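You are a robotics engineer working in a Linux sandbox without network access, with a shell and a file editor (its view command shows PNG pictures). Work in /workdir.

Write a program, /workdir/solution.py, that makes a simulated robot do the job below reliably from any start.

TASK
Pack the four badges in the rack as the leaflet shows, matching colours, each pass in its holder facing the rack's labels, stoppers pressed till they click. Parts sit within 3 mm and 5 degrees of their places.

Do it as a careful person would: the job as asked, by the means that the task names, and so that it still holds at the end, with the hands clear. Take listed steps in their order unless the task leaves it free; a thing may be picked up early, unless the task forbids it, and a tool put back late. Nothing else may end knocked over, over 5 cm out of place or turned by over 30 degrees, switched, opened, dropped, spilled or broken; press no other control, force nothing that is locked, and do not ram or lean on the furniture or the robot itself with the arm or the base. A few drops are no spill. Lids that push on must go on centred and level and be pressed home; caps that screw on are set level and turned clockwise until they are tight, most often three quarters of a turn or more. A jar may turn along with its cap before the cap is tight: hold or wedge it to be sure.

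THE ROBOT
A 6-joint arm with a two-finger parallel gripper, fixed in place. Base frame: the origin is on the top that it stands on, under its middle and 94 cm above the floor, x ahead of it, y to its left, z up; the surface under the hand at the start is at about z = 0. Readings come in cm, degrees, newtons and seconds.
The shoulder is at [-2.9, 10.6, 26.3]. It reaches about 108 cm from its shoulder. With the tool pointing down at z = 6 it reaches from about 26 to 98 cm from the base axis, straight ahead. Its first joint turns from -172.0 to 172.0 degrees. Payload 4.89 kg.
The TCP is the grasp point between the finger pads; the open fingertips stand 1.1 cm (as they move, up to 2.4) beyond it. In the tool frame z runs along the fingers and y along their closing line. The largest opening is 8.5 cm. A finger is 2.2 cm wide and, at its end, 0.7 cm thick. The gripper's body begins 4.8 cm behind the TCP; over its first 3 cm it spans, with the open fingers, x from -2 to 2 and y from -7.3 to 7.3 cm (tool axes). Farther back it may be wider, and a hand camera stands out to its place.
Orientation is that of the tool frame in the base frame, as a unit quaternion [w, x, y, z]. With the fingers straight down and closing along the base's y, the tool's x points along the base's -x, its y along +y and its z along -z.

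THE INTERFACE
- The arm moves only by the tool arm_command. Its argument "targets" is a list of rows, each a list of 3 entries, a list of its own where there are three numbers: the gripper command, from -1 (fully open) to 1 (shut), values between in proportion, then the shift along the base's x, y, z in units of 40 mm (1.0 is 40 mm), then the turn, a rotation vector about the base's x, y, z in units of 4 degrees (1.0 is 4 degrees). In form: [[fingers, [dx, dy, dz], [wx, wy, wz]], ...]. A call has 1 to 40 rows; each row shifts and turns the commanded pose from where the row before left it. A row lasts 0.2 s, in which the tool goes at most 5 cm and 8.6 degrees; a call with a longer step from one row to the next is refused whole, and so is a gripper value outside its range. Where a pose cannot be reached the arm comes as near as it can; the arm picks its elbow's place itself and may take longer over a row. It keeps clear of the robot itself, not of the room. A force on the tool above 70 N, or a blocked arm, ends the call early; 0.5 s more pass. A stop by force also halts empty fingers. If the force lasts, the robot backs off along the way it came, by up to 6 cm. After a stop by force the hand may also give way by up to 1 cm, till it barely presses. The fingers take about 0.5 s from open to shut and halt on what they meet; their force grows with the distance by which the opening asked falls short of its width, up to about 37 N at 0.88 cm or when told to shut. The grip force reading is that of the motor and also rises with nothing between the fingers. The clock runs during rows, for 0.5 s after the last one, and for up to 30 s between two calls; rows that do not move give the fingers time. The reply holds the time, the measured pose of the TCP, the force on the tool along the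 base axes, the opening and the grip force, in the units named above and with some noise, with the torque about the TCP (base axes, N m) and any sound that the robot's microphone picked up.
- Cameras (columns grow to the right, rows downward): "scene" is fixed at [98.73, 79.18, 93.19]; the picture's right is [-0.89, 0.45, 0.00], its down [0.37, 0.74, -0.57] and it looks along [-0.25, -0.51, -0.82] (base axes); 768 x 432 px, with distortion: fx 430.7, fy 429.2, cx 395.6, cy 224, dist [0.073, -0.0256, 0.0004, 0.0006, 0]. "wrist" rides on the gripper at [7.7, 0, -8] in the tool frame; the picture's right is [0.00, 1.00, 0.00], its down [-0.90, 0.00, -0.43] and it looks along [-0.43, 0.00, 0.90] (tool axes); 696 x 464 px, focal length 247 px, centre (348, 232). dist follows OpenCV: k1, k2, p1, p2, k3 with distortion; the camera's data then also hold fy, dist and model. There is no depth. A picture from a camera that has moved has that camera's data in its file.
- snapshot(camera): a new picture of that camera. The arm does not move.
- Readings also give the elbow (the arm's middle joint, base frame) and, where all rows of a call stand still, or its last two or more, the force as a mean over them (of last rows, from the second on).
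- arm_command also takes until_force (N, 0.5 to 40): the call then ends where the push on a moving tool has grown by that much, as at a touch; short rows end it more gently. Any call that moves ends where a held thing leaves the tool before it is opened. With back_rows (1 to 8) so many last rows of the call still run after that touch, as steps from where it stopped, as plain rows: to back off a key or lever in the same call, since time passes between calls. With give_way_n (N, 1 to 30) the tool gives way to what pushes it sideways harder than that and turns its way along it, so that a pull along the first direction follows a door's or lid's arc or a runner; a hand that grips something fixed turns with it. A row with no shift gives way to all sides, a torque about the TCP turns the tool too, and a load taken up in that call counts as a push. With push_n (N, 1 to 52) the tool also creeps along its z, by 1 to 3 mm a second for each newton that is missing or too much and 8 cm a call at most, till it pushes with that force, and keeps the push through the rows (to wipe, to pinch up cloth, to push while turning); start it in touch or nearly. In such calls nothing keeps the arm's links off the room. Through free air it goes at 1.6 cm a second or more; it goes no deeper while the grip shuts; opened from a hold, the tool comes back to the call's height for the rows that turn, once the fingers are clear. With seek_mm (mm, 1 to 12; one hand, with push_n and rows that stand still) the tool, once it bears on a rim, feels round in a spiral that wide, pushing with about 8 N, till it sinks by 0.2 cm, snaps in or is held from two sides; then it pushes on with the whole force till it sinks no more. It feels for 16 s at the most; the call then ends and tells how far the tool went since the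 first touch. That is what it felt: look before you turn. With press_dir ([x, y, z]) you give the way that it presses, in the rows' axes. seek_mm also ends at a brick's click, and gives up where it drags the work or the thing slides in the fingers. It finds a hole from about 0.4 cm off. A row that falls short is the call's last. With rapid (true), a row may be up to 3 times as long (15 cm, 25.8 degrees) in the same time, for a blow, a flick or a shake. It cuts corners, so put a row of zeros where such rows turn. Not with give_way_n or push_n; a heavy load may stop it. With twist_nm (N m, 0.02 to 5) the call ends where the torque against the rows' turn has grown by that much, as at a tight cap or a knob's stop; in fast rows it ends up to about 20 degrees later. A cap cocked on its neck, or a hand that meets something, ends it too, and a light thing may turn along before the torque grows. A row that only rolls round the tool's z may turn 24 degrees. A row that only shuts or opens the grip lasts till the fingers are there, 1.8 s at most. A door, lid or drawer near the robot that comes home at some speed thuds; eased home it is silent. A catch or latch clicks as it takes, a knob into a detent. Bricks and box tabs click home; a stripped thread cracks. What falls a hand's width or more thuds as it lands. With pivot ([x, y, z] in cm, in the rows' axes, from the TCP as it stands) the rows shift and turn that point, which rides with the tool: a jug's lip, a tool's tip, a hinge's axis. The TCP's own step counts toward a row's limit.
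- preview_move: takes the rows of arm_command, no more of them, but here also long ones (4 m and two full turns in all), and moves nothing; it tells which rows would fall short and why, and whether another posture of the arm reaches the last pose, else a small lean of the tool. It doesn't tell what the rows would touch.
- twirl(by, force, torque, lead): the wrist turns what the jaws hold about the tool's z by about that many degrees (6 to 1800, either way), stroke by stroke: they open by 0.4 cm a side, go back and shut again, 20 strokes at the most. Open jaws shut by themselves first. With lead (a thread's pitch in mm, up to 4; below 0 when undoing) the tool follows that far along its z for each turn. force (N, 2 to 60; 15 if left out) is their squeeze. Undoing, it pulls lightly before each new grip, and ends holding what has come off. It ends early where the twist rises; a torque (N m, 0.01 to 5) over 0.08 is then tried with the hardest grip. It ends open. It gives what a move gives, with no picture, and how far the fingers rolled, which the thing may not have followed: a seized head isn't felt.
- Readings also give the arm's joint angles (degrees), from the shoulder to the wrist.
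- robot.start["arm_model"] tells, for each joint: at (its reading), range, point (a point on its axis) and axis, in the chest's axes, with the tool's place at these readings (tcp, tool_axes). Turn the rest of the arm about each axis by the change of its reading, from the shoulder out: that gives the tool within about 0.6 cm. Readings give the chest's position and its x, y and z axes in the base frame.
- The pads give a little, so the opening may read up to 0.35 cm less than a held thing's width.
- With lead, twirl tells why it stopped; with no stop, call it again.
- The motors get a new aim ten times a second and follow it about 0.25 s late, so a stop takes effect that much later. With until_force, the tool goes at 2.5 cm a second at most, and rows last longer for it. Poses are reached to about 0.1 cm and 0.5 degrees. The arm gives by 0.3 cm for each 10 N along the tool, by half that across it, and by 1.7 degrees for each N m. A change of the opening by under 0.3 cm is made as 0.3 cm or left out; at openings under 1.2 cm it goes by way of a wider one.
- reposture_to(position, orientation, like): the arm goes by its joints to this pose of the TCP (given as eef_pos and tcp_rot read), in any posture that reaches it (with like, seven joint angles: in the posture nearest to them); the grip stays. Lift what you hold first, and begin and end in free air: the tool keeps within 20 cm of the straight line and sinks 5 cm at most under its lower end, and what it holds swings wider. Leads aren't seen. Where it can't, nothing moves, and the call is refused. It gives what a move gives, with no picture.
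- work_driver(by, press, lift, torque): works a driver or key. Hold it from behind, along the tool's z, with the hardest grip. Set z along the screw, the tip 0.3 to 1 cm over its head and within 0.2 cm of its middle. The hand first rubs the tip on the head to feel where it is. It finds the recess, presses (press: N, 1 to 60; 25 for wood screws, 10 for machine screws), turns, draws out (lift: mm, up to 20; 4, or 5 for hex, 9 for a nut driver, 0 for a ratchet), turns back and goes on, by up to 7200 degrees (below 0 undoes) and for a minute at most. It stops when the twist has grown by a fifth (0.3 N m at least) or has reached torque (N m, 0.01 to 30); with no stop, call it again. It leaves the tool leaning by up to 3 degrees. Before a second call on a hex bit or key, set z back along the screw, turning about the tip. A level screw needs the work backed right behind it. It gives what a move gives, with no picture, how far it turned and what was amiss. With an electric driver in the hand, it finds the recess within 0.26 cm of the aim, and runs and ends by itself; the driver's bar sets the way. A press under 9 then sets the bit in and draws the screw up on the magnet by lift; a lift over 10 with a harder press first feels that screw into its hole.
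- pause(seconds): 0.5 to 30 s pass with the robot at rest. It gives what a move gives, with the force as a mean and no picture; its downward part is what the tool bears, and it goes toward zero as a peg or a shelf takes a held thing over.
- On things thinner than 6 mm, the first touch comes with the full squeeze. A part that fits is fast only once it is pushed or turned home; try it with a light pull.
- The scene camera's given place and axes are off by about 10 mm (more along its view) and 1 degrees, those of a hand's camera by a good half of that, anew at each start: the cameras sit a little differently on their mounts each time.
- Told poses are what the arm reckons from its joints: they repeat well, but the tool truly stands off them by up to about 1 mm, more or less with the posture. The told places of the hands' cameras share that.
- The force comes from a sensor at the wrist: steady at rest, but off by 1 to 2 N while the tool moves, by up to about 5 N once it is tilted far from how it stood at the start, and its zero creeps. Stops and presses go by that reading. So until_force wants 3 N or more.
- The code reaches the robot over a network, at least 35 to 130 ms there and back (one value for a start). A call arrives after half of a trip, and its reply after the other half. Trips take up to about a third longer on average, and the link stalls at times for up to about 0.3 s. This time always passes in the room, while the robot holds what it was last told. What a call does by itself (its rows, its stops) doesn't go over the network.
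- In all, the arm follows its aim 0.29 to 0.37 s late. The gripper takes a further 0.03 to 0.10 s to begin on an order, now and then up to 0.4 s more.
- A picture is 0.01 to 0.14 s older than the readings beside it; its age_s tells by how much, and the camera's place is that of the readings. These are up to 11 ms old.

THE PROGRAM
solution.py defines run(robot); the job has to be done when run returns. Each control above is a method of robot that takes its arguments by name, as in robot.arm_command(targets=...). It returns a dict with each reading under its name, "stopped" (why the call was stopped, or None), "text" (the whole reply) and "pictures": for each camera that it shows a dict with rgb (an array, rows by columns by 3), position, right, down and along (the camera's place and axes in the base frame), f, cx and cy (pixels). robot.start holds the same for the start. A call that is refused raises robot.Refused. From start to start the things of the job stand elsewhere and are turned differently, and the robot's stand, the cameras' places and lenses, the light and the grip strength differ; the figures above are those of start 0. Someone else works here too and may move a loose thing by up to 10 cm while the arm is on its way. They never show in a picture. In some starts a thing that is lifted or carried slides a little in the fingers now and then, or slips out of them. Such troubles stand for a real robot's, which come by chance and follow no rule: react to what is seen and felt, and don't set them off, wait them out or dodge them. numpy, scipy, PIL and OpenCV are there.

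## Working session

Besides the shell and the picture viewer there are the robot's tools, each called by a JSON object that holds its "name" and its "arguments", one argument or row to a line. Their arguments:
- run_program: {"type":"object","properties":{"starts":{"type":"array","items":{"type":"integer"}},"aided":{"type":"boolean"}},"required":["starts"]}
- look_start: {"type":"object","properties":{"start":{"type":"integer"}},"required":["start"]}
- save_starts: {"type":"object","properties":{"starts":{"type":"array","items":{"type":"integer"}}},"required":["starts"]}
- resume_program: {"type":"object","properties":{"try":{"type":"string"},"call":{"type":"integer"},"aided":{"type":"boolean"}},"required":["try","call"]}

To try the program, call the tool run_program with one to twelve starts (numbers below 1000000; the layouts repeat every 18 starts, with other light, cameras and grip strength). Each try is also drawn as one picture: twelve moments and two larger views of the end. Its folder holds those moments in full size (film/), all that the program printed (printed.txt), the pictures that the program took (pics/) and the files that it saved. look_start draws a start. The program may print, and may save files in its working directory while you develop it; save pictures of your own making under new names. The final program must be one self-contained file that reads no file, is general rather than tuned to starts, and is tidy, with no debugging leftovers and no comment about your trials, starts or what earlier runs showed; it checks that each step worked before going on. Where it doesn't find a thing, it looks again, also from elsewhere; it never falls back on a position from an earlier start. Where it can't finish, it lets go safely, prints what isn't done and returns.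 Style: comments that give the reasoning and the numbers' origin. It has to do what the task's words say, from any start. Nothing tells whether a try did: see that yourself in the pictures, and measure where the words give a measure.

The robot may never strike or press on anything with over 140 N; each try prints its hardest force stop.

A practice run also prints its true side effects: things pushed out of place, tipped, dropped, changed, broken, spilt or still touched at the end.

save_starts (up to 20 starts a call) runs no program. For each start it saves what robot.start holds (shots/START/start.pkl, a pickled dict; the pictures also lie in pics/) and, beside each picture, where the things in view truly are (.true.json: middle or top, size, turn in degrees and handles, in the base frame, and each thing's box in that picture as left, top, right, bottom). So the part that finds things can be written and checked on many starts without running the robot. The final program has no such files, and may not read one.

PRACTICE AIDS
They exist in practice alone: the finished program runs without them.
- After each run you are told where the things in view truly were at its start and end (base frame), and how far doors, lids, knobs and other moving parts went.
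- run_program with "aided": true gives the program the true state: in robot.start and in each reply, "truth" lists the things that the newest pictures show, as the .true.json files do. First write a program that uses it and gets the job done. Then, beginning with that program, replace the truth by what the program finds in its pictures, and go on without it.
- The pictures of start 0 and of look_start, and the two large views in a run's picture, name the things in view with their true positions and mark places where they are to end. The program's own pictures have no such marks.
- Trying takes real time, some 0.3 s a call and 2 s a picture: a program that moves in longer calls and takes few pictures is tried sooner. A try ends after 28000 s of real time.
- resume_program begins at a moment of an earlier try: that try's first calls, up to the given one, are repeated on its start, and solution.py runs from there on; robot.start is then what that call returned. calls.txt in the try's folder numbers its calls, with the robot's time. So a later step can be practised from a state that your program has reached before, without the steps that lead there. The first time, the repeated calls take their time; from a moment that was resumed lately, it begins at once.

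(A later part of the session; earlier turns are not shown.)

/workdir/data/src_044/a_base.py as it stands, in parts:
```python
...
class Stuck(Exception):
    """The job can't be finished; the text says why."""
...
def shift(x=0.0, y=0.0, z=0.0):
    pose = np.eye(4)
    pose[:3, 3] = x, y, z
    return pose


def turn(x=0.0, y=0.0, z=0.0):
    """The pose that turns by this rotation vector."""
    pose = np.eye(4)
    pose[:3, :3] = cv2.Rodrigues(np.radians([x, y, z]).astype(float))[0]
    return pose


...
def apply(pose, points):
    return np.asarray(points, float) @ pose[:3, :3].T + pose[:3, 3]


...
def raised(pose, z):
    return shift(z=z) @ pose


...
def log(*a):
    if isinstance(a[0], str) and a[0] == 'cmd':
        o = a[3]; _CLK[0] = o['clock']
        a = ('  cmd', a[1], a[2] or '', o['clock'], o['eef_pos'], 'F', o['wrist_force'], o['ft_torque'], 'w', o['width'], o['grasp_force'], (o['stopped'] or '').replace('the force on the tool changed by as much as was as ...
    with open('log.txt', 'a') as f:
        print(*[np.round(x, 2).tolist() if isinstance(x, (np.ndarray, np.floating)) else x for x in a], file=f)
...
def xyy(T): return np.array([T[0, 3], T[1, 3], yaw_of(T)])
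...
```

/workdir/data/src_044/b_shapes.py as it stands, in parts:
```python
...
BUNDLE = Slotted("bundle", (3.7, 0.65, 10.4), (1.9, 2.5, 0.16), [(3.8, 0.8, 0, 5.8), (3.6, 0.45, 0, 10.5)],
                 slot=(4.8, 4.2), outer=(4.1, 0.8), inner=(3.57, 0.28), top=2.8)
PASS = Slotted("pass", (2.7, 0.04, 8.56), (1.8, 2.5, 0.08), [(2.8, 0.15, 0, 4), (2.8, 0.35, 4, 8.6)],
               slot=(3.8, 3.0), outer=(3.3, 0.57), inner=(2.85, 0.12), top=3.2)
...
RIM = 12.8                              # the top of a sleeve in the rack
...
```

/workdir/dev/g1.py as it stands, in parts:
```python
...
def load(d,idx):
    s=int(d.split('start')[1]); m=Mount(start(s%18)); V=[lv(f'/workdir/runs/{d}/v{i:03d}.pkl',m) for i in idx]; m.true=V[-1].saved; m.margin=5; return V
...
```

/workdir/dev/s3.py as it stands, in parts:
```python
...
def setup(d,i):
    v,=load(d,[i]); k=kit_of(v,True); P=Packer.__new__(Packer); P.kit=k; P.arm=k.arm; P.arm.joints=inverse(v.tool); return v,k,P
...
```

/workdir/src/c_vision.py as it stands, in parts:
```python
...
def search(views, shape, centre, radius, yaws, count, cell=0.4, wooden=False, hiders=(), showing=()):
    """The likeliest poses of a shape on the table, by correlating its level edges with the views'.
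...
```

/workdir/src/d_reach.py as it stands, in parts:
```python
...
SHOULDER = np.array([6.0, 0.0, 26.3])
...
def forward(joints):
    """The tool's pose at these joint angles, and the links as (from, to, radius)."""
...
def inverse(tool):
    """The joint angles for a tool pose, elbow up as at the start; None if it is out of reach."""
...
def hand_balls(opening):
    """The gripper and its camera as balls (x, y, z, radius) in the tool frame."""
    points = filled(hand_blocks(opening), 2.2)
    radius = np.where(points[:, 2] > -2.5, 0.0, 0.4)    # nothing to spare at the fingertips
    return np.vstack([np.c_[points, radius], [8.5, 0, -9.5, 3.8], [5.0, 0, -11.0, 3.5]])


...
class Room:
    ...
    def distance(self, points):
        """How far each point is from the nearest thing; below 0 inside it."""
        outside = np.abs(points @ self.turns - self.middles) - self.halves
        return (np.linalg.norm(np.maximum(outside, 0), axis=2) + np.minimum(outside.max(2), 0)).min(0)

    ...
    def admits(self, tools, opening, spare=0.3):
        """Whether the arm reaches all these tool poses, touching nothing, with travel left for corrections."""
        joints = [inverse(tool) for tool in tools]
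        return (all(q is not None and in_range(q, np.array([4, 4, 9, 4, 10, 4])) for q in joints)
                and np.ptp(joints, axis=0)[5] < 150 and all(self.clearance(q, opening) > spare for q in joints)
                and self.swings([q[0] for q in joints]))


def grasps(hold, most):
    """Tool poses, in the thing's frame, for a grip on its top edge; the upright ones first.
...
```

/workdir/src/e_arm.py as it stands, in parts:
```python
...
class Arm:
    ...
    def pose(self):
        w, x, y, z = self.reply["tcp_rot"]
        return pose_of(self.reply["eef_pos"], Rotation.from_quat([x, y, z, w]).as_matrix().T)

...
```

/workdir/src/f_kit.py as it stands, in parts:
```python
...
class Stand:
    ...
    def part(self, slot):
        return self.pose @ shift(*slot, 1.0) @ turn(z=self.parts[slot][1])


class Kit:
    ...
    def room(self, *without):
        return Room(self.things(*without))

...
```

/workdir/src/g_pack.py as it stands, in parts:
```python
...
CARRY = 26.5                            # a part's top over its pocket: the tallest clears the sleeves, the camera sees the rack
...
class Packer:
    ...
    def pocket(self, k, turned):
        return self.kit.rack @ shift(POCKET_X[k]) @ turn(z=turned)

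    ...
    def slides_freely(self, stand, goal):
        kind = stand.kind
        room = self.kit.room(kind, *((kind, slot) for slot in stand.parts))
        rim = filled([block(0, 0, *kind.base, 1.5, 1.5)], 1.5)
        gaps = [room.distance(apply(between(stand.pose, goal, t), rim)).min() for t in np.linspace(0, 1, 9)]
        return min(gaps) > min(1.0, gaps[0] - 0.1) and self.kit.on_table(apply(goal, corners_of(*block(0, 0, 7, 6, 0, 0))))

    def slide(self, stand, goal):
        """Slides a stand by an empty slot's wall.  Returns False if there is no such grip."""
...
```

{"name": "run_program", "arguments": {
  "starts": [132,133,134,135,136,137,138,148],
  "aided": true
}}

```text
start 132: the program crashed; ended at 119 s after 44 calls; force stops 0; side effects: none; picture: runs/053_start132/film.png
truly, at the start (base frame, cm): clear badge sleeve middle [73.0, -14.2, 6.8], turned 90.0 degrees; orange lanyard bundle middle [66.4, 54.5, 6.2], turned 103.0 degrees; visitor pass middle [58.6, 38.8, 5.3], turned 54.0 degrees; clear badge sleeve middle [73.0, -3.6, 6.8], turned 90.0 degrees; black lanyard bundle middle [74.6, 56.4, 6.2], turned 103.0 degrees; staff pass middle [53.7, 42.3, 5.3], turned 54.0 degrees; clear badge sleeve middle [65.4, -14.2, 6.8], turned 90.0 degrees; blue lanyard bundle middle [64.3, 63.9, 6.2], turned 103.0 degrees; contractor pass middle [54.2, 32.6, 5.3], turned 54.0 degrees; clear badge sleeve middle [65.4, -3.6, 6.8], turned 90.0 degrees; green lanyard bundle middle [72.5, 65.8, 6.2], turned 103.0 degrees; press pass middle [49.5, 35.9, 5.3], turned 54.0 degrees; sleeve stopper middle [60.3, 22.1, 0.9], turned 128.0 degrees; sleeve stopper middle [54.3, -7.9, 0.9], turned 3.0 degrees; sleeve stopper middle [50.7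, 4.8, 0.9], turned -92.0 degrees; sleeve stopper middle [90.0, -4.3, 0.9], turned 38.0 degrees
truly, at the end (base frame, cm): clear badge sleeve middle [73.0, -14.2, 6.8], turned 90.0 degrees; orange lanyard bundle middle [66.4, 54.5, 6.2], turned 103.0 degrees; visitor pass middle [58.6, 38.8, 5.3], turned 54.0 degrees; clear badge sleeve middle [73.0, -3.6, 6.8], turned 90.0 degrees; black lanyard bundle middle [74.6, 56.4, 6.2], turned 103.0 degrees; staff pass middle [53.7, 42.3, 5.3], turned 54.0 degrees; clear badge sleeve middle [65.4, -14.2, 6.8], turned 90.0 degrees; blue lanyard bundle middle [64.3, 63.9, 6.2], turned 103.0 degrees; contractor pass middle [54.2, 32.6, 5.3], turned 54.0 degrees; clear badge sleeve middle [70.2, 18.5, 4.2], turned 70.0 degrees; green lanyard bundle middle [72.5, 65.8, 6.2], turned 103.0 degrees; press pass middle [49.5, 35.9, 5.3], turned 54.0 degrees; sleeve stopper middle [60.3, 22.1, 0.9], turned 128.0 degrees; sleeve stopper middle [54.3, -7.9, 0.9], turned 3.0 degrees; sleeve stopper middle [50.7, 4.8, 0.9], turned -92.0 degrees; sleeve stopper middle [90.0, -4.3, 0.9], turned 38.0 degrees
Traceback (most recent call last):
  File "solution.py", line 1898, in minding
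    yield
  File "solution.py", line 1892, in pack_from
    self.install(kind, k, turned)
    ~~~~~~~~~~~~^^^^^^^^^^^^^^^^^
  File "solution.py", line 1851, in install
    clicked = self.insert(kind, k, turned)
  File "solution.py", line 1834, in insert
    place = self.bring(kind, k, turned)
  File "solution.py", line 1728, in bring
    go_over()
    ~~~~~~~^^
  File "solution.py", line 1722, in go_over
    arm.travel(self.pocket(k, turned) @ shift(z=CARRY - height) @ self.grasp, kit.room())
    ~~~~~~~~~~^^^^^^^^^^^^^^^^^^^^^^^^^^^^^^^^^^^^^^^^^^^^^^^^^^^^^^^^^^^^^^^^^^^^^^^^^^^
  File "solution.py", line 1148, in travel
    if not self.follow([forward(q)[0] for q in way[:-1]] + [target], rest=2):
           ~~~~~~~~~~~^^^^^^^^^^^^^^^^^^^^^^^^^^^^^^^^^^^^^^^^^^^^^^^^^^^^^^
  File "solution.py", line 1094, in follow
    raise Lost("a part slipped out of the fingers")
<run_path>.Lost: a part slipped out of the fingers

During handling of the above exception, another exception occurred:

Traceback (most recent call last):
  File "solution.py", line 2324, in run
    try: P.pack()
         ~~~~~~^^
  File "solution.py", line 2254, in pack
    self.advance()
    ~~~~~~~~~~~~^^
  File "solution.py", line 2322, in advance
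    adv()
    ~~~^^
  File "solution.py", line 2247, in advance
    self.pack_from(kind)
    ~~~~~~~~~~~~~~^^^^^^
  File "solution.py", line 1889, in pack_from
    with self.minding(Stray(kind, stand.parts.pop(slot)[0])):
         ~~~~~~~~~~~~^^^^^^^^^^^^^^^^^^^^^^^^^^^^^^^^^^^^^^^
  File "solution.py", line 1901, in minding
    self.look_for(stray)
    ~~~~~~~~~~~~~^^^^^^^
  File "solution.py", line 1921, in look_for
    self.kit.track_down(stray, spot)
    ~~~~~~~~~~~~~~~~~~~^^^^^^^^^^^^^
  File "solution.py", line 2331, in _td
    nm={'orange':'visitor','black':'staff','blue':'contractor','green':'press'}[stray.colour]
       ~~~~~~~~~~~~~~~~~~~~~~~~~~~~~~~~~~~~~~~~~~~~~~~~~~~~~~~~~~~~~~~~~~~~~~~~^^^^^^^^^^^^^^
KeyError: None

start 133: the program ran to its end; ended at 607 s after 274 calls; force stops 0; side effects: none; picture: runs/053_start133/film.png
truly, at the start (base frame, cm): clear badge sleeve middle [100.0, 10.1, 6.8], turned 121.0 degrees; orange lanyard bundle middle [52.5, 66.6, 6.2], turned 130.0 degrees; visitor pass middle [47.7, 46.7, 5.3], turned 149.0 degrees; clear badge sleeve middle [94.5, 19.2, 6.8], turned 121.0 degrees; black lanyard bundle middle [59.0, 71.9, 6.2], turned 130.0 degrees; staff pass middle [44.6, 41.5, 5.3], turned 149.0 degrees; clear badge sleeve middle [93.5, 6.2, 6.8], turned 121.0 degrees; blue lanyard bundle middle [46.4, 74.0, 6.2], turned 130.0 degrees; contractor pass middle [54.2, 42.8, 5.3], turned 149.0 degrees; clear badge sleeve middle [88.0, 15.3, 6.8], turned 121.0 degrees; green lanyard bundle middle [52.8, 79.3, 6.2], turned 130.0 degrees; press pass middle [51.3, 37.9, 5.3], turned 149.0 degrees; sleeve stopper middle [67.7, 22.2, 0.9], turned 81.0 degrees; sleeve stopper middle [63.7, 31.2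, 0.9], turned -84.0 degrees; sleeve stopper middle [78.9, 22.5, 0.9], turned -120.0 degrees; sleeve stopper middle [98.4, 42.3, 0.9], turned 50.0 degrees
truly, at the end (base frame, cm): clear badge sleeve middle [63.3, 57.1, 7.0], turned 135.0 degrees; orange lanyard bundle middle [85.6, 34.9, 6.7], turned 135.0 degrees; visitor pass middle [65.2, 47.1, 0.7], turned -135.0 degrees; clear badge sleeve middle [70.7, 49.7, 7.0], turned 135.0 degrees; black lanyard bundle middle [78.0, 42.4, 6.7], turned 135.0 degrees; staff pass middle [57.1, 40.0, 2.5], turned 91.0 degrees; clear badge sleeve middle [78.0, 42.4, 7.0], turned 135.0 degrees; blue lanyard bundle middle [70.5, 50.0, 6.7], turned 135.0 degrees; contractor pass middle [60.8, 50.0, 0.8], turned 140.0 degrees; clear badge sleeve middle [85.4, 35.0, 7.0], turned 135.0 degrees; green lanyard bundle middle [63.4, 57.1, 6.7], turned 135.0 degrees; press pass middle [61.4, 35.9, 0.0], turned 108.0 degrees; sleeve stopper middle [67.7, 22.2, 0.9], turned 81.0 degrees; sleeve stopper middle [64.0, 30.6, 0.9], turned -86.0 degrees; sleeve stopper middle [78.9, 22.5, 0.9], turned -120.0 degrees; sleeve stopper middle [98.4, 42.3, 0.9], turned 50.0 degrees
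Setback: a part slipped out of the fingers
Setback: a part slipped out of the fingers
Setback: a part slipped out of the fingers
Setback: a part slipped out of the fingers
test over
Not done: badge 1 of 4 lacks its stopper
Not done: badge 2 of 4 lacks its stopper
Not done: badge 3 of 4 lacks its stopper
Not done: badge 4 of 4 lacks its stopper

start 134: the program ran to its end; ended at 579 s after 259 calls; force stops 0; side effects: none; picture: runs/053_start134/film.png
truly, at the start (base frame, cm): clear badge sleeve middle [78.0, -22.3, 6.8], turned 84.0 degrees; orange lanyard bundle middle [67.3, 50.5, 6.2], turned 77.0 degrees; visitor pass middle [74.5, 36.1, 5.3], turned 99.0 degrees; clear badge sleeve middle [79.1, -11.8, 6.8], turned 84.0 degrees; black lanyard bundle middle [75.5, 48.6, 6.2], turned 77.0 degrees; staff pass middle [68.6, 35.1, 5.3], turned 99.0 degrees; clear badge sleeve middle [70.4, -21.5, 6.8], turned 84.0 degrees; blue lanyard bundle middle [69.5, 59.9, 6.2], turned 77.0 degrees; contractor pass middle [75.7, 28.6, 5.3], turned 99.0 degrees; clear badge sleeve middle [71.5, -11.0, 6.8], turned 84.0 degrees; green lanyard bundle middle [77.7, 58.0, 6.2], turned 77.0 degrees; press pass middle [70.0, 27.7, 5.3], turned 99.0 degrees; sleeve stopper middle [61.1, 4.5, 0.9], turned 159.0 degrees; sleeve stopper middle [62.7, -5.2, 0.9], turned -111.0 degrees; sleeve stopper middle [91.4, -19.4, 0.9], turned 81.0 degrees; sleeve stopper middle [60.3, 19.3, 0.9], turned 74.0 degrees
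truly, at the end (base frame, cm): clear badge sleeve middle [85.1, 4.3, 7.0], turned 90.0 degrees; orange lanyard bundle middle [85.2, 4.3, 6.7], turned 90.0 degrees; visitor pass middle [82.5, 25.4, 4.0], turned 90.0 degrees; clear badge sleeve middle [85.1, 14.8, 7.0], turned 90.0 degrees; black lanyard bundle middle [85.2, 14.8, 6.7], turned 90.0 degrees; staff pass middle [73.1, 40.1, 2.4], turned 153.0 degrees; clear badge sleeve middle [85.1, 25.2, 7.0], turned 90.0 degrees; blue lanyard bundle middle [85.2, 25.4, 6.7], turned 90.0 degrees; contractor pass middle [76.0, 28.6, 5.3], turned 99.0 degrees; clear badge sleeve middle [85.1, 35.5, 7.0], turned 90.0 degrees; green lanyard bundle middle [85.1, 35.3, 6.7], turned 90.0 degrees; press pass middle [74.9, 31.2, 5.3], turned 99.0 degrees; sleeve stopper middle [61.1, 4.5, 0.9], turned 159.0 degrees; sleeve stopper middle [62.7, -5.2, 0.9], turned -111.0 degrees; sleeve stopper middle [91.4, -19.4, 0.9], turned 81.0 degrees; sleeve stopper middle [60.3, 19.3, 0.9], turned 74.0 degrees
Setback: a part slipped out of the fingers
Setback: a part slipped out of the fingers
Setback: the grip read 0.24 cm
Setback: a part slipped out of the fingers
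test over
Not done: badge 1 of 4 lacks its stopper
Not done: badge 2 of 4 lacks its stopper
Not done: badge 3 of 4 lacks its stopper
Not done: badge 4 of 4 lacks its stopper

start 135: the program ran to its end; ended at 537 s after 170 calls; force stops 0; side effects: none; picture: runs/053_start135/film.png
truly, at the start (base frame, cm): clear badge sleeve middle [58.1, -57.8, 6.8], turned 64.0 degrees; orange lanyard bundle middle [100.7, -2.1, 6.2], turned 63.0 degrees; visitor pass middle [87.0, -4.7, 5.3], turned 35.0 degrees; clear badge sleeve middle [62.8, -48.3, 6.8], turned 64.0 degrees; black lanyard bundle middle [108.2, -5.9, 6.2], turned 63.0 degrees; staff pass middle [83.5, 0.3, 5.3], turned 35.0 degrees; clear badge sleeve middle [51.3, -54.4, 6.8], turned 64.0 degrees; blue lanyard bundle middle [105.0, 6.5, 6.2], turned 63.0 degrees; contractor pass middle [80.7, -9.0, 5.3], turned 35.0 degrees; clear badge sleeve middle [56.0, -44.9, 6.8], turned 64.0 degrees; green lanyard bundle middle [112.5, 2.7, 6.2], turned 63.0 degrees; press pass middle [77.4, -4.3, 5.3], turned 35.0 degrees; sleeve stopper middle [75.6, 2.6, 0.9], turned -151.0 degrees; sleeve stopper middle [55.4, -22.2, 0.9], turned -83.0 degrees; sleeve stopper middle [47.0, -30.6, 0.9], turned -162.0 degrees; sleeve stopper middle [60.1, -10.1, 0.9], turned -22.0 degrees
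truly, at the end (base frame, cm): clear badge sleeve middle [70.3, -35.9, 7.0], turned 45.0 degrees; orange lanyard bundle middle [70.3, -35.8, 6.7], turned 45.0 degrees; visitor pass middle [87.0, -4.7, 5.3], turned 35.0 degrees; clear badge sleeve middle [77.7, -28.5, 7.0], turned 45.0 degrees; black lanyard bundle middle [108.2, -5.9, 6.2], turned 63.0 degrees; staff pass middle [83.5, 0.3, 5.3], turned 35.0 degrees; clear badge sleeve middle [85.0, -21.2, 7.0], turned 45.0 degrees; blue lanyard bundle middle [84.9, -21.1, 6.7], turned 45.0 degrees; contractor pass middle [80.7, -9.0, 5.3], turned 35.0 degrees; clear badge sleeve middle [92.5, -13.7, 7.0], turned 45.0 degrees; green lanyard bundle middle [112.5, 2.7, 6.2], turned 63.0 degrees; press pass middle [77.4, -4.3, 5.3], turned 35.0 degrees; sleeve stopper middle [75.6, 2.6, 0.9], turned -151.0 degrees; sleeve stopper middle [47.0, -30.6, 0.9], turned -162.0 degrees; sleeve stopper middle [60.1, -10.1, 0.9], turned -22.0 degrees; badge packing rack middle [81.4, -24.8, 2.0], turned 45.0 degrees
Setback: no bundle is within reach
Setback: no bundle is within reach
Setback: no bundle is within reach
Setback: no bundle is within reach
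Setback: no bundle is within reach
Setback: no bundle is within reach
Setback: no bundle is within reach
too many tries at one part
Not done: badge 1 of 4 lacks its pass, stopper
Not done: badge 2 of 4 lacks its bundle, pass, stopper
Not done: badge 3 of 4 lacks its pass, stopper
Not done: badge 4 of 4 lacks its bundle, pass, stopper

start 136: the program ran to its end; ended at 621 s after 269 calls; force stops 0; side effects: none; picture: runs/053_start136/film.png
truly, at the start (base frame, cm): clear badge sleeve middle [69.7, -20.5, 6.8], turned 85.0 degrees; orange lanyard bundle middle [69.2, 54.2, 6.2], turned 55.0 degrees; visitor pass middle [58.8, 37.6, 5.3], turned 126.0 degrees; clear badge sleeve middle [70.7, -10.0, 6.8], turned 85.0 degrees; black lanyard bundle middle [76.1, 49.4, 6.2], turned 55.0 degrees; staff pass middle [53.9, 34.1, 5.3], turned 126.0 degrees; clear badge sleeve middle [62.1, -19.8, 6.8], turned 85.0 degrees; blue lanyard bundle middle [74.7, 62.1, 6.2], turned 55.0 degrees; contractor pass middle [63.2, 31.4, 5.3], turned 126.0 degrees; clear badge sleeve middle [63.1, -9.3, 6.8], turned 85.0 degrees; green lanyard bundle middle [81.6, 57.2, 6.2], turned 55.0 degrees; press pass middle [58.6, 28.1, 5.3], turned 126.0 degrees; sleeve stopper middle [58.3, 17.2, 0.9], turned 161.0 degrees; sleeve stopper middle [71.0, 15.2, 0.9], turned -171.0 degrees; sleeve stopper middle [54.2, -1.2, 0.9], turned -114.0 degrees; sleeve stopper middle [64.8, 1.7, 0.9], turned 129.0 degrees
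truly, at the end (base frame, cm): clear badge sleeve middle [80.2, 14.8, 7.0], turned 90.0 degrees; orange lanyard bundle middle [80.2, 4.4, 6.7], turned 90.0 degrees; visitor pass middle [72.0, 21.8, 0.0], turned 27.0 degrees; clear badge sleeve middle [80.2, 4.4, 7.0], turned 90.0 degrees; black lanyard bundle middle [80.1, 14.7, 6.7], turned 90.0 degrees; staff pass middle [71.9, 30.9, 0.0], turned 109.0 degrees; clear badge sleeve middle [80.1, 25.2, 7.0], turned 90.0 degrees; blue lanyard bundle middle [80.2, 25.2, 6.7], turned 91.0 degrees; contractor pass middle [70.4, 32.8, 0.1], turned 97.0 degrees; clear badge sleeve middle [80.1, 35.6, 7.0], turned 90.0 degrees; green lanyard bundle middle [80.2, 35.3, 6.7], turned 90.0 degrees; press pass middle [58.6, 28.1, 5.3], turned 126.0 degrees; sleeve stopper middle [58.3, 17.2, 0.9], turned 161.0 degrees; sleeve stopper middle [71.0, 15.1, 0.9], turned -172.0 degrees; sleeve stopper middle [54.2, -1.2, 0.9], turned -114.0 degrees; sleeve stopper middle [64.8, 1.7, 0.9], turned 129.0 degrees
Setback: a part slipped out of the fingers
Setback: a part slipped out of the fingers
Setback: a part slipped out of the fingers
Setback: a part slipped out of the fingers
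test over
Not done: badge 1 of 4 lacks its stopper
Not done: badge 2 of 4 lacks its stopper
Not done: badge 3 of 4 lacks its stopper
Not done: badge 4 of 4 lacks its stopper

start 137: the program ran to its end; ended at 578 s after 256 calls; force stops 0; side effects: none; picture: runs/053_start137/film.png
truly, at the start (base frame, cm): clear badge sleeve middle [47.0, -78.1, 6.8], turned 83.0 degrees; orange lanyard bundle middle [88.0, -11.7, 6.2], turned 14.0 degrees; visitor pass middle [82.3, -26.9, 5.3], turned 44.0 degrees; clear badge sleeve middle [48.2, -67.5, 6.8], turned 83.0 degrees; black lanyard bundle middle [90.0, -19.9, 6.2], turned 14.0 degrees; staff pass middle [78.1, -22.6, 5.3], turned 44.0 degrees; clear badge sleeve middle [39.4, -77.1, 6.8], turned 83.0 degrees; blue lanyard bundle middle [97.3, -9.4, 6.2], turned 14.0 degrees; contractor pass middle [76.9, -32.3, 5.3], turned 44.0 degrees; clear badge sleeve middle [40.7, -66.6, 6.8], turned 83.0 degrees; green lanyard bundle middle [99.4, -17.6, 6.2], turned 14.0 degrees; press pass middle [72.9, -28.1, 5.3], turned 44.0 degrees; sleeve stopper middle [67.7, -19.3, 0.9], turned -88.0 degrees; sleeve stopper middle [63.0, -31.5, 0.9], turned -54.0 degrees; sleeve stopper middle [57.5, -36.5, 0.9], turned -31.0 degrees; sleeve stopper middle [51.7, -47.7, 0.9], turned 120.0 degrees
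truly, at the end (base frame, cm): clear badge sleeve middle [70.7, -49.7, 7.0], turned 45.0 degrees; orange lanyard bundle middle [63.5, -56.9, 6.7], turned 45.0 degrees; visitor pass middle [82.0, -26.6, 3.2], turned 40.0 degrees; clear badge sleeve middle [78.0, -42.4, 7.0], turned 45.0 degrees; black lanyard bundle middle [70.7, -49.8, 6.7], turned 45.0 degrees; staff pass middle [76.3, -28.7, 4.3], turned 44.0 degrees; clear badge sleeve middle [63.3, -57.1, 7.0], turned 45.0 degrees; blue lanyard bundle middle [78.2, -42.2, 6.7], turned 45.0 degrees; contractor pass middle [77.2, -32.5, 5.3], turned 44.0 degrees; clear badge sleeve middle [85.4, -35.1, 7.0], turned 45.0 degrees; green lanyard bundle middle [85.3, -35.0, 6.7], turned 45.0 degrees; press pass middle [72.9, -28.2, 5.3], turned 44.0 degrees; sleeve stopper middle [67.7, -19.3, 0.9], turned -88.0 degrees; sleeve stopper middle [63.0, -31.5, 0.9], turned -54.0 degrees; sleeve stopper middle [57.5, -36.5, 0.9], turned -31.0 degrees; sleeve stopper middle [51.7, -47.7, 0.9], turned 120.0 degrees
Setback: a part slipped out of the fingers
Setback: a part slipped out of the fingers
Setback: the grip read 0.24 cm
Setback: a part slipped out of the fingers
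test over
Not done: badge 1 of 4 lacks its stopper
Not done: badge 2 of 4 lacks its stopper
Not done: badge 3 of 4 lacks its stopper
Not done: badge 4 of 4 lacks its stopper

start 138: the program ran to its end; ended at 629 s after 262 calls; force stops 0; side effects: none; picture: runs/053_start138/film.png
truly, at the start (base frame, cm): clear badge sleeve middle [46.9, -1.6, 6.8], turned 83.0 degrees; orange lanyard bundle middle [41.0, 73.2, 6.2], turned 118.0 degrees; visitor pass middle [26.6, 61.5, 5.3], turned 99.0 degrees; clear badge sleeve middle [48.2, 8.9, 6.8], turned 83.0 degrees; black lanyard bundle middle [48.4, 77.2, 6.2], turned 118.0 degrees; staff pass middle [20.6, 60.6, 5.3], turned 99.0 degrees; clear badge sleeve middle [39.4, -0.7, 6.8], turned 83.0 degrees; blue lanyard bundle middle [36.4, 81.7, 6.2], turned 118.0 degrees; contractor pass middle [27.7, 54.0, 5.3], turned 99.0 degrees; clear badge sleeve middle [40.6, 9.8, 6.8], turned 83.0 degrees; green lanyard bundle middle [43.8, 85.7, 6.2], turned 118.0 degrees; press pass middle [22.0, 53.1, 5.3], turned 99.0 degrees; sleeve stopper middle [28.2, 41.1, 0.9], turned 153.0 degrees; sleeve stopper middle [28.5, 32.4, 0.9], turned -18.0 degrees; sleeve stopper middle [22.2, 12.4, 0.9], turned 31.0 degrees; sleeve stopper middle [12.1, 43.8, 0.9], turned 40.0 degrees
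truly, at the end (base frame, cm): clear badge sleeve middle [40.1, 39.9, 7.0], turned 90.0 degrees; orange lanyard bundle middle [40.2, 29.1, 6.7], turned 90.0 degrees; visitor pass middle [30.8, 46.3, 0.6], turned 83.0 degrees; clear badge sleeve middle [40.1, 29.4, 7.0], turned 90.0 degrees; black lanyard bundle middle [40.2, 40.0, 6.7], turned 90.0 degrees; staff pass middle [31.6, 67.3, 0.0], turned -135.0 degrees; clear badge sleeve middle [40.1, 60.7, 7.0], turned 90.0 degrees; blue lanyard bundle middle [40.3, 50.2, 6.7], turned 90.0 degrees; contractor pass middle [27.7, 54.8, 6.2], turned 99.0 degrees; clear badge sleeve middle [40.1, 50.2, 7.0], turned 90.0 degrees; green lanyard bundle middle [40.2, 60.9, 6.7], turned 90.0 degrees; press pass middle [33.3, 46.5, 0.7], turned -41.0 degrees; sleeve stopper middle [28.2, 41.1, 0.9], turned 153.0 degrees; sleeve stopper middle [28.5, 32.4, 0.9], turned -18.0 degrees; sleeve stopper middle [22.2, 12.4, 0.9], turned 31.0 degrees; sleeve stopper middle [12.1, 43.8, 0.9], turned 40.0 degrees
Setback: a part slipped out of the fingers
Setback: a part slipped out of the fingers
Setback: a part slipped out of the fingers
Setback: a part slipped out of the fingers
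test over
Not done: badge 1 of 4 lacks its stopper
Not done: badge 2 of 4 lacks its stopper
Not done: badge 3 of 4 lacks its stopper
Not done: badge 4 of 4 lacks its stopper

start 148: the program ran to its end; ended at 546 s after 244 calls; force stops 0; side effects: none; picture: runs/053_start148/film.png
truly, at the start (base frame, cm): clear badge sleeve middle [92.2, -14.4, 6.8], turned 157.0 degrees; orange lanyard bundle middle [15.7, -40.4, 6.2], turned 166.0 degrees; visitor pass middle [27.7, -32.0, 5.3], turned -180.0 degrees; clear badge sleeve middle [82.4, -10.2, 6.8], turned 157.0 degrees; black lanyard bundle middle [17.8, -32.2, 6.2], turned 166.0 degrees; staff pass middle [27.7, -38.0, 5.3], turned -180.0 degrees; clear badge sleeve middle [89.2, -21.4, 6.8], turned 157.0 degrees; blue lanyard bundle middle [6.4, -38.0, 6.2], turned 166.0 degrees; contractor pass middle [35.3, -32.0, 5.3], turned -180.0 degrees; clear badge sleeve middle [79.4, -17.2, 6.8], turned 157.0 degrees; green lanyard bundle middle [8.5, -29.8, 6.2], turned 166.0 degrees; press pass middle [35.3, -37.8, 5.3], turned -180.0 degrees; sleeve stopper middle [59.7, -36.2, 0.9], turned -20.0 degrees; sleeve stopper middle [85.1, -37.8, 0.9], turned 131.0 degrees; sleeve stopper middle [72.6, -34.6, 0.9], turned 36.0 degrees; sleeve stopper middle [48.8, -32.9, 0.9], turned -12.0 degrees
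truly, at the end (base frame, cm): clear badge sleeve middle [29.4, -19.9, 7.0], turned 180.0 degrees; orange lanyard bundle middle [55.1, -22.9, 4.9], turned 180.0 degrees; visitor pass middle [56.4, -29.9, 0.0], turned -8.0 degrees; clear badge sleeve middle [50.2, -19.9, 7.0], turned -180.0 degrees; black lanyard bundle middle [50.3, -19.9, 6.7], turned -180.0 degrees; staff pass middle [32.7, -33.1, 5.0], turned 174.0 degrees; clear badge sleeve middle [39.8, -19.9, 7.0], turned 180.0 degrees; blue lanyard bundle middle [40.1, -20.0, 6.7], turned -180.0 degrees; contractor pass middle [35.4, -31.7, 5.3], turned -180.0 degrees; clear badge sleeve middle [60.7, -19.9, 7.0], turned 180.0 degrees; green lanyard bundle middle [29.1, -20.0, 6.7], turned 179.0 degrees; press pass middle [41.7, -31.9, 3.9], turned 119.0 degrees; sleeve stopper middle [59.7, -36.3, 0.9], turned -19.0 degrees; sleeve stopper middle [85.1, -37.8, 0.9], turned 131.0 degrees; sleeve stopper middle [72.6, -34.6, 0.9], turned 36.0 degrees; sleeve stopper middle [49.0, -32.9, 0.9], turned -12.0 degrees
Setback: a part slipped out of the fingers
Setback: a part slipped out of the fingers
Setback: a part slipped out of the fingers
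Setback: a part slipped out of the fingers
Setback: a part slipped out of the fingers
test over
Not done: badge 1 of 4 lacks its stopper
Not done: badge 2 of 4 lacks its stopper
Not done: badge 3 of 4 lacks its stopper
Not done: badge 4 of 4 lacks its stopper
```

```bash
cd /workdir; grep -h "LANDED" runs/053_*/log.txt | cut -c10-170; grep -v "cmd\|lag\|foot" runs/053_start135/log.txt | grep -A22 -m1 "study bundle" | cut -c1-170 | grep -v "TRUE\|gripped"; grep "^look" runs/053_start135/log.txt | tail -9 | head -3; grep -h "== slide" runs/0[345]*_start{9,27,63,117}/log.txt 2>/dev/null | head
```

```text
staff [57.1, 40.7, 3.6] tilt 103 [0.1, 7.1] rack [-8.49, -15.95, 3.6] stand [-7.4, -2.54, 3.6]
press [61.4, 35.9, 0.0] tilt 90 [0.0, 0.1] rack [-2.06, -16.29, 0.0] stand [-13.51, -0.63, 0.0]
visitor [65.2, 47.2, 0.7] tilt 90 [0.0, 1.3] rack [-7.37, -5.62, 0.7] stand [-11.03, -12.27, 0.7]
contractor [60.8, 50.0, 0.8] tilt 81 [0.0, 1.5] rack [-12.46, -6.76, 0.8] stand [-5.78, -12.42, 0.8]
press [74.6, 31.1, 5.2] tilt 15 [1.0, 9.3] rack [-11.13, -10.4, 5.2] stand [-1.15, -2.24, 5.2]
staff [73.8, 40.5, 3.4] tilt 102 [0.0, 6.8] rack [-20.53, -11.21, 3.4] stand [8.24, -2.97, 3.4]
contractor [76.0, 28.6, 5.3] tilt 3 [1.0, 9.6] rack [-8.63, -9.0, 5.3] stand [-3.87, -3.26, 5.3]
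visitor [82.5, 25.4, 4.0] tilt 20 [0.0, 8.1] rack [-5.44, -2.49, 4.0] stand [-7.99, -9.21, 4.0]
staff [72.4, 29.6, 0.7] tilt 84 [0.0, 1.3] rack [-9.71, -7.76, 0.7] stand [-10.7, -9.21, 0.7]
press [58.5, 28.1, 5.3] tilt 1 [1.0, 9.6] rack [-8.26, -21.66, 5.3] stand [-3.72, 2.88, 5.3]
visitor [72.0, 21.8, 0.0] tilt 90 [0.0, 0.1] rack [-1.91, -8.19, 0.0] stand [-16.72, -4.29, 0.0]
contractor [70.4, 32.8, 0.1] tilt 90 [0.1, 0.2] rack [-12.92, -9.75, 0.1] stand [-6.9, -9.45, 0.1]
press [72.5, -28.4, 5.8] tilt 9 [1.2, 10.5] rack [-11.23, -13.77, 5.8] stand [-4.25, 2.94, 5.8]
staff [78.2, -30.7, 5.2] tilt 9 [1.0, 9.5] rack [-13.62, -8.1, 5.2] stand [-1.8, -2.69, 5.2]
contractor [77.2, -32.5, 5.3] tilt 3 [1.0, 9.6] rack [-11.64, -7.54, 5.3] stand [-3.77, -3.27, 5.3]
visitor [82.0, -26.6, 3.2] tilt 90 [3.2, 3.3] rack [-19.2, -8.3, 3.2] stand [3.79, -1.99, 3.2]
press [33.6, 46.4, 0.8] tilt 96 [0.0, 1.5] rack [-1.44, -6.5, 0.8] stand [-12.22, -7.56, 0.8]
contractor [27.7, 54.8, 6.2] tilt 14 [1.4, 11.0] rack [-9.85, -12.39, 6.2] stand [-3.01, -2.99, 6.2]
staff [31.6, 67.3, 0.0] tilt 90 [0.0, 0.1] rack [-22.35, -8.48, 0.0] stand [8.74, -8.75, 0.0]
visitor [30.8, 46.3, 0.6] tilt 84 [0.0, 1.1] rack [-1.35, -9.3, 0.6] stand [-11.88, -4.79, 0.6]
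visitor [27.7, -32.0, 5.3] tilt 2 [1.0, 9.6] rack [-17.26, -12.11, 5.3] stand [-3.81, 2.43, 5.3]
visitor [56.4, -29.9, 0.0] tilt 90 [0.0, 0.1] rack [11.43, -9.89, 0.0] stand [24.93, 5.13, 0.0]
contractor [35.4, -32.1, 5.3] tilt 2 [1.0, 9.6] rack [-9.56, -12.18, 5.3] stand [3.92, 2.8, 5.3]
staff [32.9, -33.0, 5.1] tilt 18 [1.0, 9.2] rack [-12.06, -13.09, 5.1] stand [1.41, 1.96, 5.1]
press [41.7, -31.9, 3.9] tilt 84 [1.0, 6.9] rack [-3.26, -11.96, 3.9] stand [10.21, 3.06, 3.9]
look 32 study bundle [102.88, 4.19, 24.59]
look 33 study bundle [100.27, -4.28, 30.44]
studied bundle [106.39, 0.25, 63.22] 0.73 2
votes [-1.43, -1.44, -1.18, -1.46]
hues [[0.09, -0.06, -1.56], [0.46, -0.22, -0.86], [-0.32, -0.32, -1.3], [-0.13, 0.29, -0.89]] ('black', 'orange', 'green', 'blue') votes [-2.8, -2.81, -2.56, -2.84]
== take bundle (-4.8, 4.2) ('orange', 180) pocket 0 lean 30.0
look 34 hover [99.92, -3.28, 17.07]
check [-0.03, -0.03, 0.08] 0.78 0.83
! hand 312.2 27.0 [-0.03, 0.18, -0.66] tilt 2 [15.3, 25.9] w 0.15  
look 36 over pocket [69.39, -36.74, 27.23]
check [0.02, -0.02, 0.05] 0.74 0.0
look 37 study rack [61.47, -27.71, 30.0]
look 38 study rack [78.43, -44.62, 29.98]
! studied rack [0.07, -0.07, 0.07] 0.63 2
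! hand 326.6 27.0 [0.09, 0.23, -1.33] tilt 3 [14.6, 25.4] w 0.15  
look 46 over pocket [83.42, -22.53, 27.09]
look 47 placed bundle [83.32, -22.4, 20.49]
look 48 setback [83.32, -22.4, 20.47]
== slide bundle [2.77, 11.68, -45.0] (-4.8, 4.2) lean 20.0
== slide bundle [6.21, -10.01, 44.72] (-4.8, 4.2) lean 20.0
== slide bundle [2.69, 11.7, -45.0] (-4.8, 4.2) lean 20.0
== slide bundle [6.31, -10.14, 44.79] (-4.8, 4.2) lean 20.0
```

```bash
cd /workdir/dev; grep "== take" ../runs/053_start135/log.txt | tail -3; cat > t4.py <<'EOF'
from s3 import *
v,k,P=setup('053_start135',48)
st=k.stands[BUNDLE]; print(xyy(st.pose),st.parts,k.packed,xyy(k.rack),xyy(k.leaflet),xyy(k.stands[PASS].pose),[xyy(s) for s in k.stoppers])
op=[j for j in range(4) if k.packed[j]==1]
def plan(slot,most): return P.plan(BUNDLE,st.part(slot),(BUNDLE,slot),[j for j in op if st.parts[slot][0]==k.labels[j]],most)
start=st.pose
inward = np.degrees(np.arctan2(*(SHOULDER - start[:3, 3])[1::-1]))
moves = itertools.product(range(2, 19, 2), range(-60, 61, 20), range(-75, 76, 15))
P.approach=lambda *a:(_ for _ in ()).throw(Stuck())
for length, bearing, spin in sorted(moves, key=lambda m: m[0] + abs(m[1]) / 60 + abs(m[2]) / 8):
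    goal = shift(*apply(turn(z=inward + bearing), (length, 0, 0))) @ start @ turn(z=spin)
    if P.slides_freely(st,goal):
        st.pose=goal; r=[next((m for m in (20,30,40,55) if plan(s,m)),None) for s in st.parts]; st.pose=start
        try: ok=P.slide(st,goal)
        except Stuck: ok=True
        st.pose=start
        if any(r): print(length,bearing,spin,r,ok,end=' | ')
print()
for j in range(4):
    print(j,[l for l in range(0,56,5) if any(k.room(j).admits([P.pocket(j,0)@shift(z=z)@g for z in (RIM+1.9-10.4,CARRY-10.4)],2.5) for g in list(grasps(BUNDLE.hold,55)) if abs(np.degrees(np.arccos(-g[2,2]))-l)<1)])
EOF
python t4.py | cut -c1-2500
```

```text
== take sleeve (-5.3, -3.8) (None, 0) pocket 0 lean 0.0
== take bundle (-4.8, 4.2) ('orange', 180) pocket 0 lean 30.0
== take bundle (4.8, 4.2) ('blue', 180) pocket 2 lean 50.0
[106.47   0.17  63.44] {(-4.8, -4.2): ('black', 180), (4.8, -4.2): ('green', 180)} [2, 1, 2, 1] [  81.12  -24.82 -134.97] [  53.57   -5.42 -140.29] [82.26 -4.83 36.  ] [array([ 59.9 , -10.16, 157.53]), array([ 55.28, -22.22,  97.16]), array([ 46.85, -30.64,  17.9 ]), array([75.48,  2.52, 28.39])]
2 0 -15 [40, None] False | 2 -20 -15 [40, None] False | 2 20 -15 [40, None] False | 2 -40 -15 [40, None] False | 2 40 -15 [40, None] False | 2 -60 -15 [40, None] False | 2 60 -15 [55, None] False | 2 0 -30 [30, None] False | 4 0 -15 [30, None] False | 2 -20 -30 [30, None] False | 2 20 -30 [30, None] False | 4 -20 -15 [30, None] False | 4 20 -15 [30, None] False | 6 -20 0 [55, None] False | 2 -40 -30 [30, None] False | 2 40 -30 [30, None] False | 4 -40 -15 [30, None] False | 4 40 -15 [40, None] False | 6 -40 0 [55, None] False | 2 -60 -30 [30, None] False | 2 60 -30 [30, None] False | 4 -60 -15 [40, None] False | 4 60 -15 [40, None] False | 2 0 -45 [20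, 40] False | 4 0 -30 [20, 40] False | 2 -20 -45 [20, 40] False | 2 20 -45 [20, 40] False | 4 -20 -30 [20, 40] False | 6 -20 -15 [30, 55] False | 2 -40 -45 [20, 40] False | 2 40 -45 [20, 40] False | 4 -40 -30 [20, 55] False | 6 -40 -15 [30, 55] False | 2 -60 -45 [20, 55] False | 2 60 -45 [20, 55] False | 8 -40 0 [40, None] False | 4 -60 -30 [30, None] False | 6 -60 -15 [30, None] False | 8 -60 0 [55, None] False | 2 0 -60 [20, 40] False | 2 -20 -60 [20, 40] False | 2 20 -60 [20, 40] False | 4 -20 -45 [20, 40] False | 6 -20 -30 [20, 40] False | 2 -40 -60 [20, 40] False | 2 40 -60 [20, 40] False | 4 -40 -45 [20, 40] False | 6 -40 -30 [20, 40] False | 2 -60 -60 [20, 40] False | 2 60 -60 [20, 40] False | 8 -40 -15 [20, 40] False | 4 -60 -45 [20, 40] False | 10 -40 0 [30, 55] False | 6 -60 -30 [20, 55] False | 8 -60 -15 [30, None] False | 10 -60 0 [55, None] False | 2 0 -75 [20, None] False | 4 0 -60 [20, 30] False | 2 -20 -75 [20, None] False | 2 20 -75 [20, None] False | 4 -20 -60 [20, 30] False | 6 -20 -45 [20, 30] False | 2 -40 -75 [20, None] False | 2 40 -75 [20, None] False | 4 -40 -60 [20, 30] False | 6 -40 -45 [20, 30] False | 2 -60 -75 [20, None] False | 2 60 -75 [20, None] False | 8 -40 -30 [20, 40] False | 4 -60 -60 [20, 40] False | 10 -40 -15 [20, 40] False | 6 -60 -45 [20, 40] False | 12 -40 0 [20, 40] False | 8 -60 -30 [20, 40] False | 4 0 -75 [20, 30] False | 4 -20 -75 [20, 30] False | 6 -20 -60 [20, 30] False | 4 -40 -75 [20, 30] False | 6 -40 -60 [20, 30] False | 8 -40 -45 [20, 30] False | 4 -60 -75 [20, None] False | 10 -40 -30 [20, 30] False | 6 -60 -60 [20, 30] False | 12 -40 -15 [20, 30] False | 8 -60 -45 [20, 40] False | 6 0 75 [40, None] False | 6 -20 -75 [20, 30] False | 6 -40 -75 [20, 30] False | 8 -40 -60 [20, 30] False | 10 -40 -45 [20, 30] False |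 6 -60 -75 [20, 30] False | 12 -40 -30 [2
0 [0, 5, 10, 15, 20, 25, 30, 35, 40, 45, 50, 55]
1 [0, 5, 10, 15, 20, 25, 30, 35, 40, 45, 50, 55]
2 [0, 5, 10, 15, 20, 25, 30, 35, 40, 45, 50, 55]
3 [0, 5, 10, 15, 20, 25, 30, 35, 40, 45, 50, 55]
```

```bash
cd /workdir/dev; cat > t5.py <<'EOF'
from s3 import *
v,k,P=setup('053_start135',48)
LF={int(d.split('start')[1])%18:p for d,p in pickle.load(open('/workdir/data/leaflets.pkl','rb')).items() if 'start47' not in d}
print(xyy(LF[9]),xyy(k.leaflet))
st=k.stands[BUNDLE]; room=k.room(BUNDLE); kind=BUNDLE
def parts(q,opening=2.5):
    tool,links=forward(q)
    hb=hand_balls(opening); pts=apply(tool,hb[:,:3])
    return np.array([(room.distance(pts)-hb[:,3]).min()]+[(room.distance(np.linspace(a,b,20))-r).min() for a,b,r in links]).round(1)
for (x,y) in [(-4.8,4.2),(4.8,4.2)]:
  for g in grasps(kind.handle,50):
    T=st.pose@shift(x, y + np.sign(y) * kind.handle_offset)@g; q=inverse(T)
    if q is not None: print((x,y),round(np.degrees(np.arccos(-g[2,2]))),q.round(),parts(q,kind.handle.opening),room.admits([T,raised(T,4.5)],kind.handle.opening))
EOF
python t5.py; grep -h "^leaflet" ../runs/0*_start{9,27,63,117,135}/log.txt 2>/dev/null| cut -c1-50; sed -n '/^def fit_leaflet/,/^def /p' ../src/c_vision.py
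```

```text
[  53.74   -5.51 -140.51] [  53.57   -5.42 -140.29]
(-4.8, 4.2) 15 [-14.  82.  16. 101.  75. -77.] [-3.5  0.2 -0.6  4.9 10.2 10.1 10.7  2.9] False
(-4.8, 4.2) 15 [-14.  82.  16. 101.  75. 103.] [ 0.6  0.2 -0.6  4.9 10.2 10.1 10.7  2.9] False
(-4.8, 4.2) 20 [-15.  79.  23. 106.  70. -78.] [-3.2  1.6  1.3  6.4  9.5  9.4  9.9  1.8] False
(-4.8, 4.2) 20 [-15.  79.  23. 106.  70. 102.] [0.1 1.6 1.3 6.4 9.5 9.4 9.9 1.8] False
(-4.8, 4.2) 25 [-16.  78.  27. 110.  65. -79.] [-3.3  2.3  2.6  7.6  8.6  8.5  9.   0.7] False
(-4.8, 4.2) 25 [-16.  78.  27. 110.  65. 101.] [-0.7  2.3  2.6  7.6  8.6  8.5  9.   0.7] False
(-4.8, 4.2) 30 [-18.  77.  31. 113.  60. -80.] [-3.3  2.6  3.5  8.4  7.5  7.4  7.9 -0.4] False
(-4.8, 4.2) 30 [-18.  77.  31. 113.  60. 100.] [-1.3  2.6  3.5  8.4  7.5  7.4  7.9 -0.4] False
(-4.8, 4.2) 35 [-19.  76.  33. 115.  55. -81.] [-3.   2.7  4.2  9.1  6.3  6.2  6.7 -1.6] False
(-4.8, 4.2) 35 [-19.  76.  33. 115.  55.  99.] [-1.4  2.7  4.2  9.1  6.3  6.2  6.7 -1.6] False
(-4.8, 4.2) 40 [-20.  76.  35. 117.  50. -82.] [-2.8  2.5  4.6  9.5  5.   4.9  5.3 -2.8] False
(-4.8, 4.2) 40 [-20.  76.  35. 117.  50.  98.] [-1.4  2.5  4.6  9.5  5.   4.9  5.3 -2.8] False
(-4.8, 4.2) 45 [-21.  77.  37. 119.  45. -82.] [-2.9  2.1  4.9  9.8  3.5  3.4  3.8 -3.9] False
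(-4.8, 4.2) 45 [-21.  77.  37. 119.  45.  98.] [-1.4  2.1  4.9  9.8  3.5  3.4  3.8 -3.9] False
(-4.8, 4.2) 50 [-22.  78.  38. 121.  40. -83.] [-3.1  1.7  5.1 10.   1.9  1.8  2.1 -3.9] False
(-4.8, 4.2) 50 [-22.  78.  38. 121.  40.  97.] [-1.4  1.7  5.1 10.   1.9  1.8  2.1 -3.9] False
(4.8, 4.2) 40 [-14.  87.  15. 112.  51. -74.] [ 0.6 -2.6 -2.3  3.5  4.1  4.   5.4  3.4] False
(4.8, 4.2) 40 [-14.  87.  15. 112.  51. 106.] [ 0.6 -2.6 -2.3  3.5  4.1  4.   5.4  3.4] False
(4.8, 4.2) 45 [-15.  86.  19. 116.  46. -74.] [ 0.6 -2.2 -1.4  4.3  2.5  2.4  3.7  2.6] False
(4.8, 4.2) 45 [-15.  86.  19. 116.  46. 106.] [ 0.6 -2.2 -1.4  4.3  2.5  2.4  3.7  2.6] False
(4.8, 4.2) 50 [-16.  86.  22. 120.  41. -74.] [-0.3 -2.3 -0.9  4.7  0.6  0.5  1.9  0.8] False
(4.8, 4.2) 50 [-16.  86.  22. 120.  41. 106.] [ 0.6 -2.3 -0.9  4.7  0.6  0.5  1.9  0.8] False
leaflet [5.79, -33.23, -5.46] [0.6, 0.22, 0.15, 0.
leaflet [5.68, -33.38, -6.27] [0.58, 0.45, 0.11, 0
leaflet [-5.74, 33.29, 173.98] [0.29, 0.35, 0.29, 
leaflet [4.79, -33.49, -4.93] [0.33, 0.47, 0.11, 0
leaflet [53.81, -5.37, -140.13] [0.21, 0.27, 0.17,
leaflet [53.61, -5.37, -140.5] [0.17, 0.22, 0.16, 
def fit_leaflet(views, pose):
    board = pose @ LEAFLET_LEAN, [block(0, -0.3, 20, 0.2, 1, 29)]   # from behind it hides its own lines
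    return Fit(views, LEAFLET, pose, (2, 2, 0, 0, 0, 3), (6, 4, 3, 2), [board])


def fit_mount(views, rack, hiders=()):
```

```bash
cd /workdir; cat runs/*/printed.txt | grep "Setback\|Stopped" | cut -c1-70 | sort | uniq -c | sort -rn | head -30; grep -l "moved\|not where" runs/*/printed.txt; python - <<'EOF'
import glob,re,ast
# the largest change of a stopper's or stand's true place between the first and last truth, before it was touched
for f in sorted(glob.glob('/workdir/runs/0[3-5]*/log.txt')):
    for l in open(f):
        if l.startswith('stopper check'):
            v=ast.literal_eval(re.search(r'\[.*?\]',l).group()); 
            if abs(v[0])>1 or abs(v[1])>1 or float(l.split()[-1])<0.5: print(f,l.strip())
        if l.startswith('! studied rack'):
            v=ast.literal_eval(re.search(r'\[.*?\]',l).group())
            if abs(v[0])>1 or abs(v[1])>1: print(f,l.strip())
EOF
```

```text
     68 Setback: a part slipped out of the fingers
     14 Setback: the grip read 0.0 cm
     13 Setback: no clear way for the arm
      9 Setback: a sleeve has fallen where it can't be found or gripped
      8 Setback: the bundles in their stand could not be made out
      7 Setback: no bundle is within reach
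      7 Setback: a stopper lies out of reach
      6 Setback: the grip read 0.24 cm
      6 Setback: a move was refused: row 1 steps farther than a row can; nothi
      5 Stopped: too many tries at one part
      5 Setback: the fingers landed on something
      5 Setback: a stopper was not found
      5 Setback: a stopper is not where it was
      3 Stopped: the part would not go in
      2 Stopped: a bundle has fallen where it can't be found or gripped
      2 Setback: a bundle has fallen where it can't be found or gripped
      1 Stopped: the arm fell short of its aim
      1 Stopped: a pass has fallen where it can't be found or gripped
      1 Stopped: a bundle slipped out of the fingers and has fallen over
      1 Setback: the stand of the bundles has been moved
      1 Setback: the sleeves in their stand could not be made out
      1 Setback: the grip read 4.92 cm
runs/019_start4/printed.txt
runs/020_start1/printed.txt
runs/020_start6/printed.txt
runs/023_start7/printed.txt
runs/027_start7/printed.txt
runs/028_start5/printed.txt
runs/032_start19/printed.txt
runs/034_start0/printed.txt
runs/034_start1/printed.txt
runs/040_start104/printed.txt
runs/040_start85/printed.txt
/workdir/runs/032_start19/log.txt stopper check [1.59, -1.01, 0.8] 0.11
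/workdir/runs/037_start75/log.txt stopper check [-1.31, 0.41, -6.1] 0.43
/workdir/runs/038_start79/log.txt stopper check [-1.67, 0.25, -7.26] 1.0
/workdir/runs/038_start79/log.txt stopper check [-1.53, -0.04, -2.84] 0.81
/workdir/runs/040_start104/log.txt stopper check [-0.15, -1.69, -4.02] 0.04
/workdir/runs/040_start85/log.txt stopper check [-1.13, 0.93, 5.19] 0.08
/workdir/runs/042_start118/log.txt stopper check [0.82, 0.36, 9.64] 0.04
/workdir/runs/043_start112/log.txt stopper check [-0.37, 0.1, -2.77] 0.47
```

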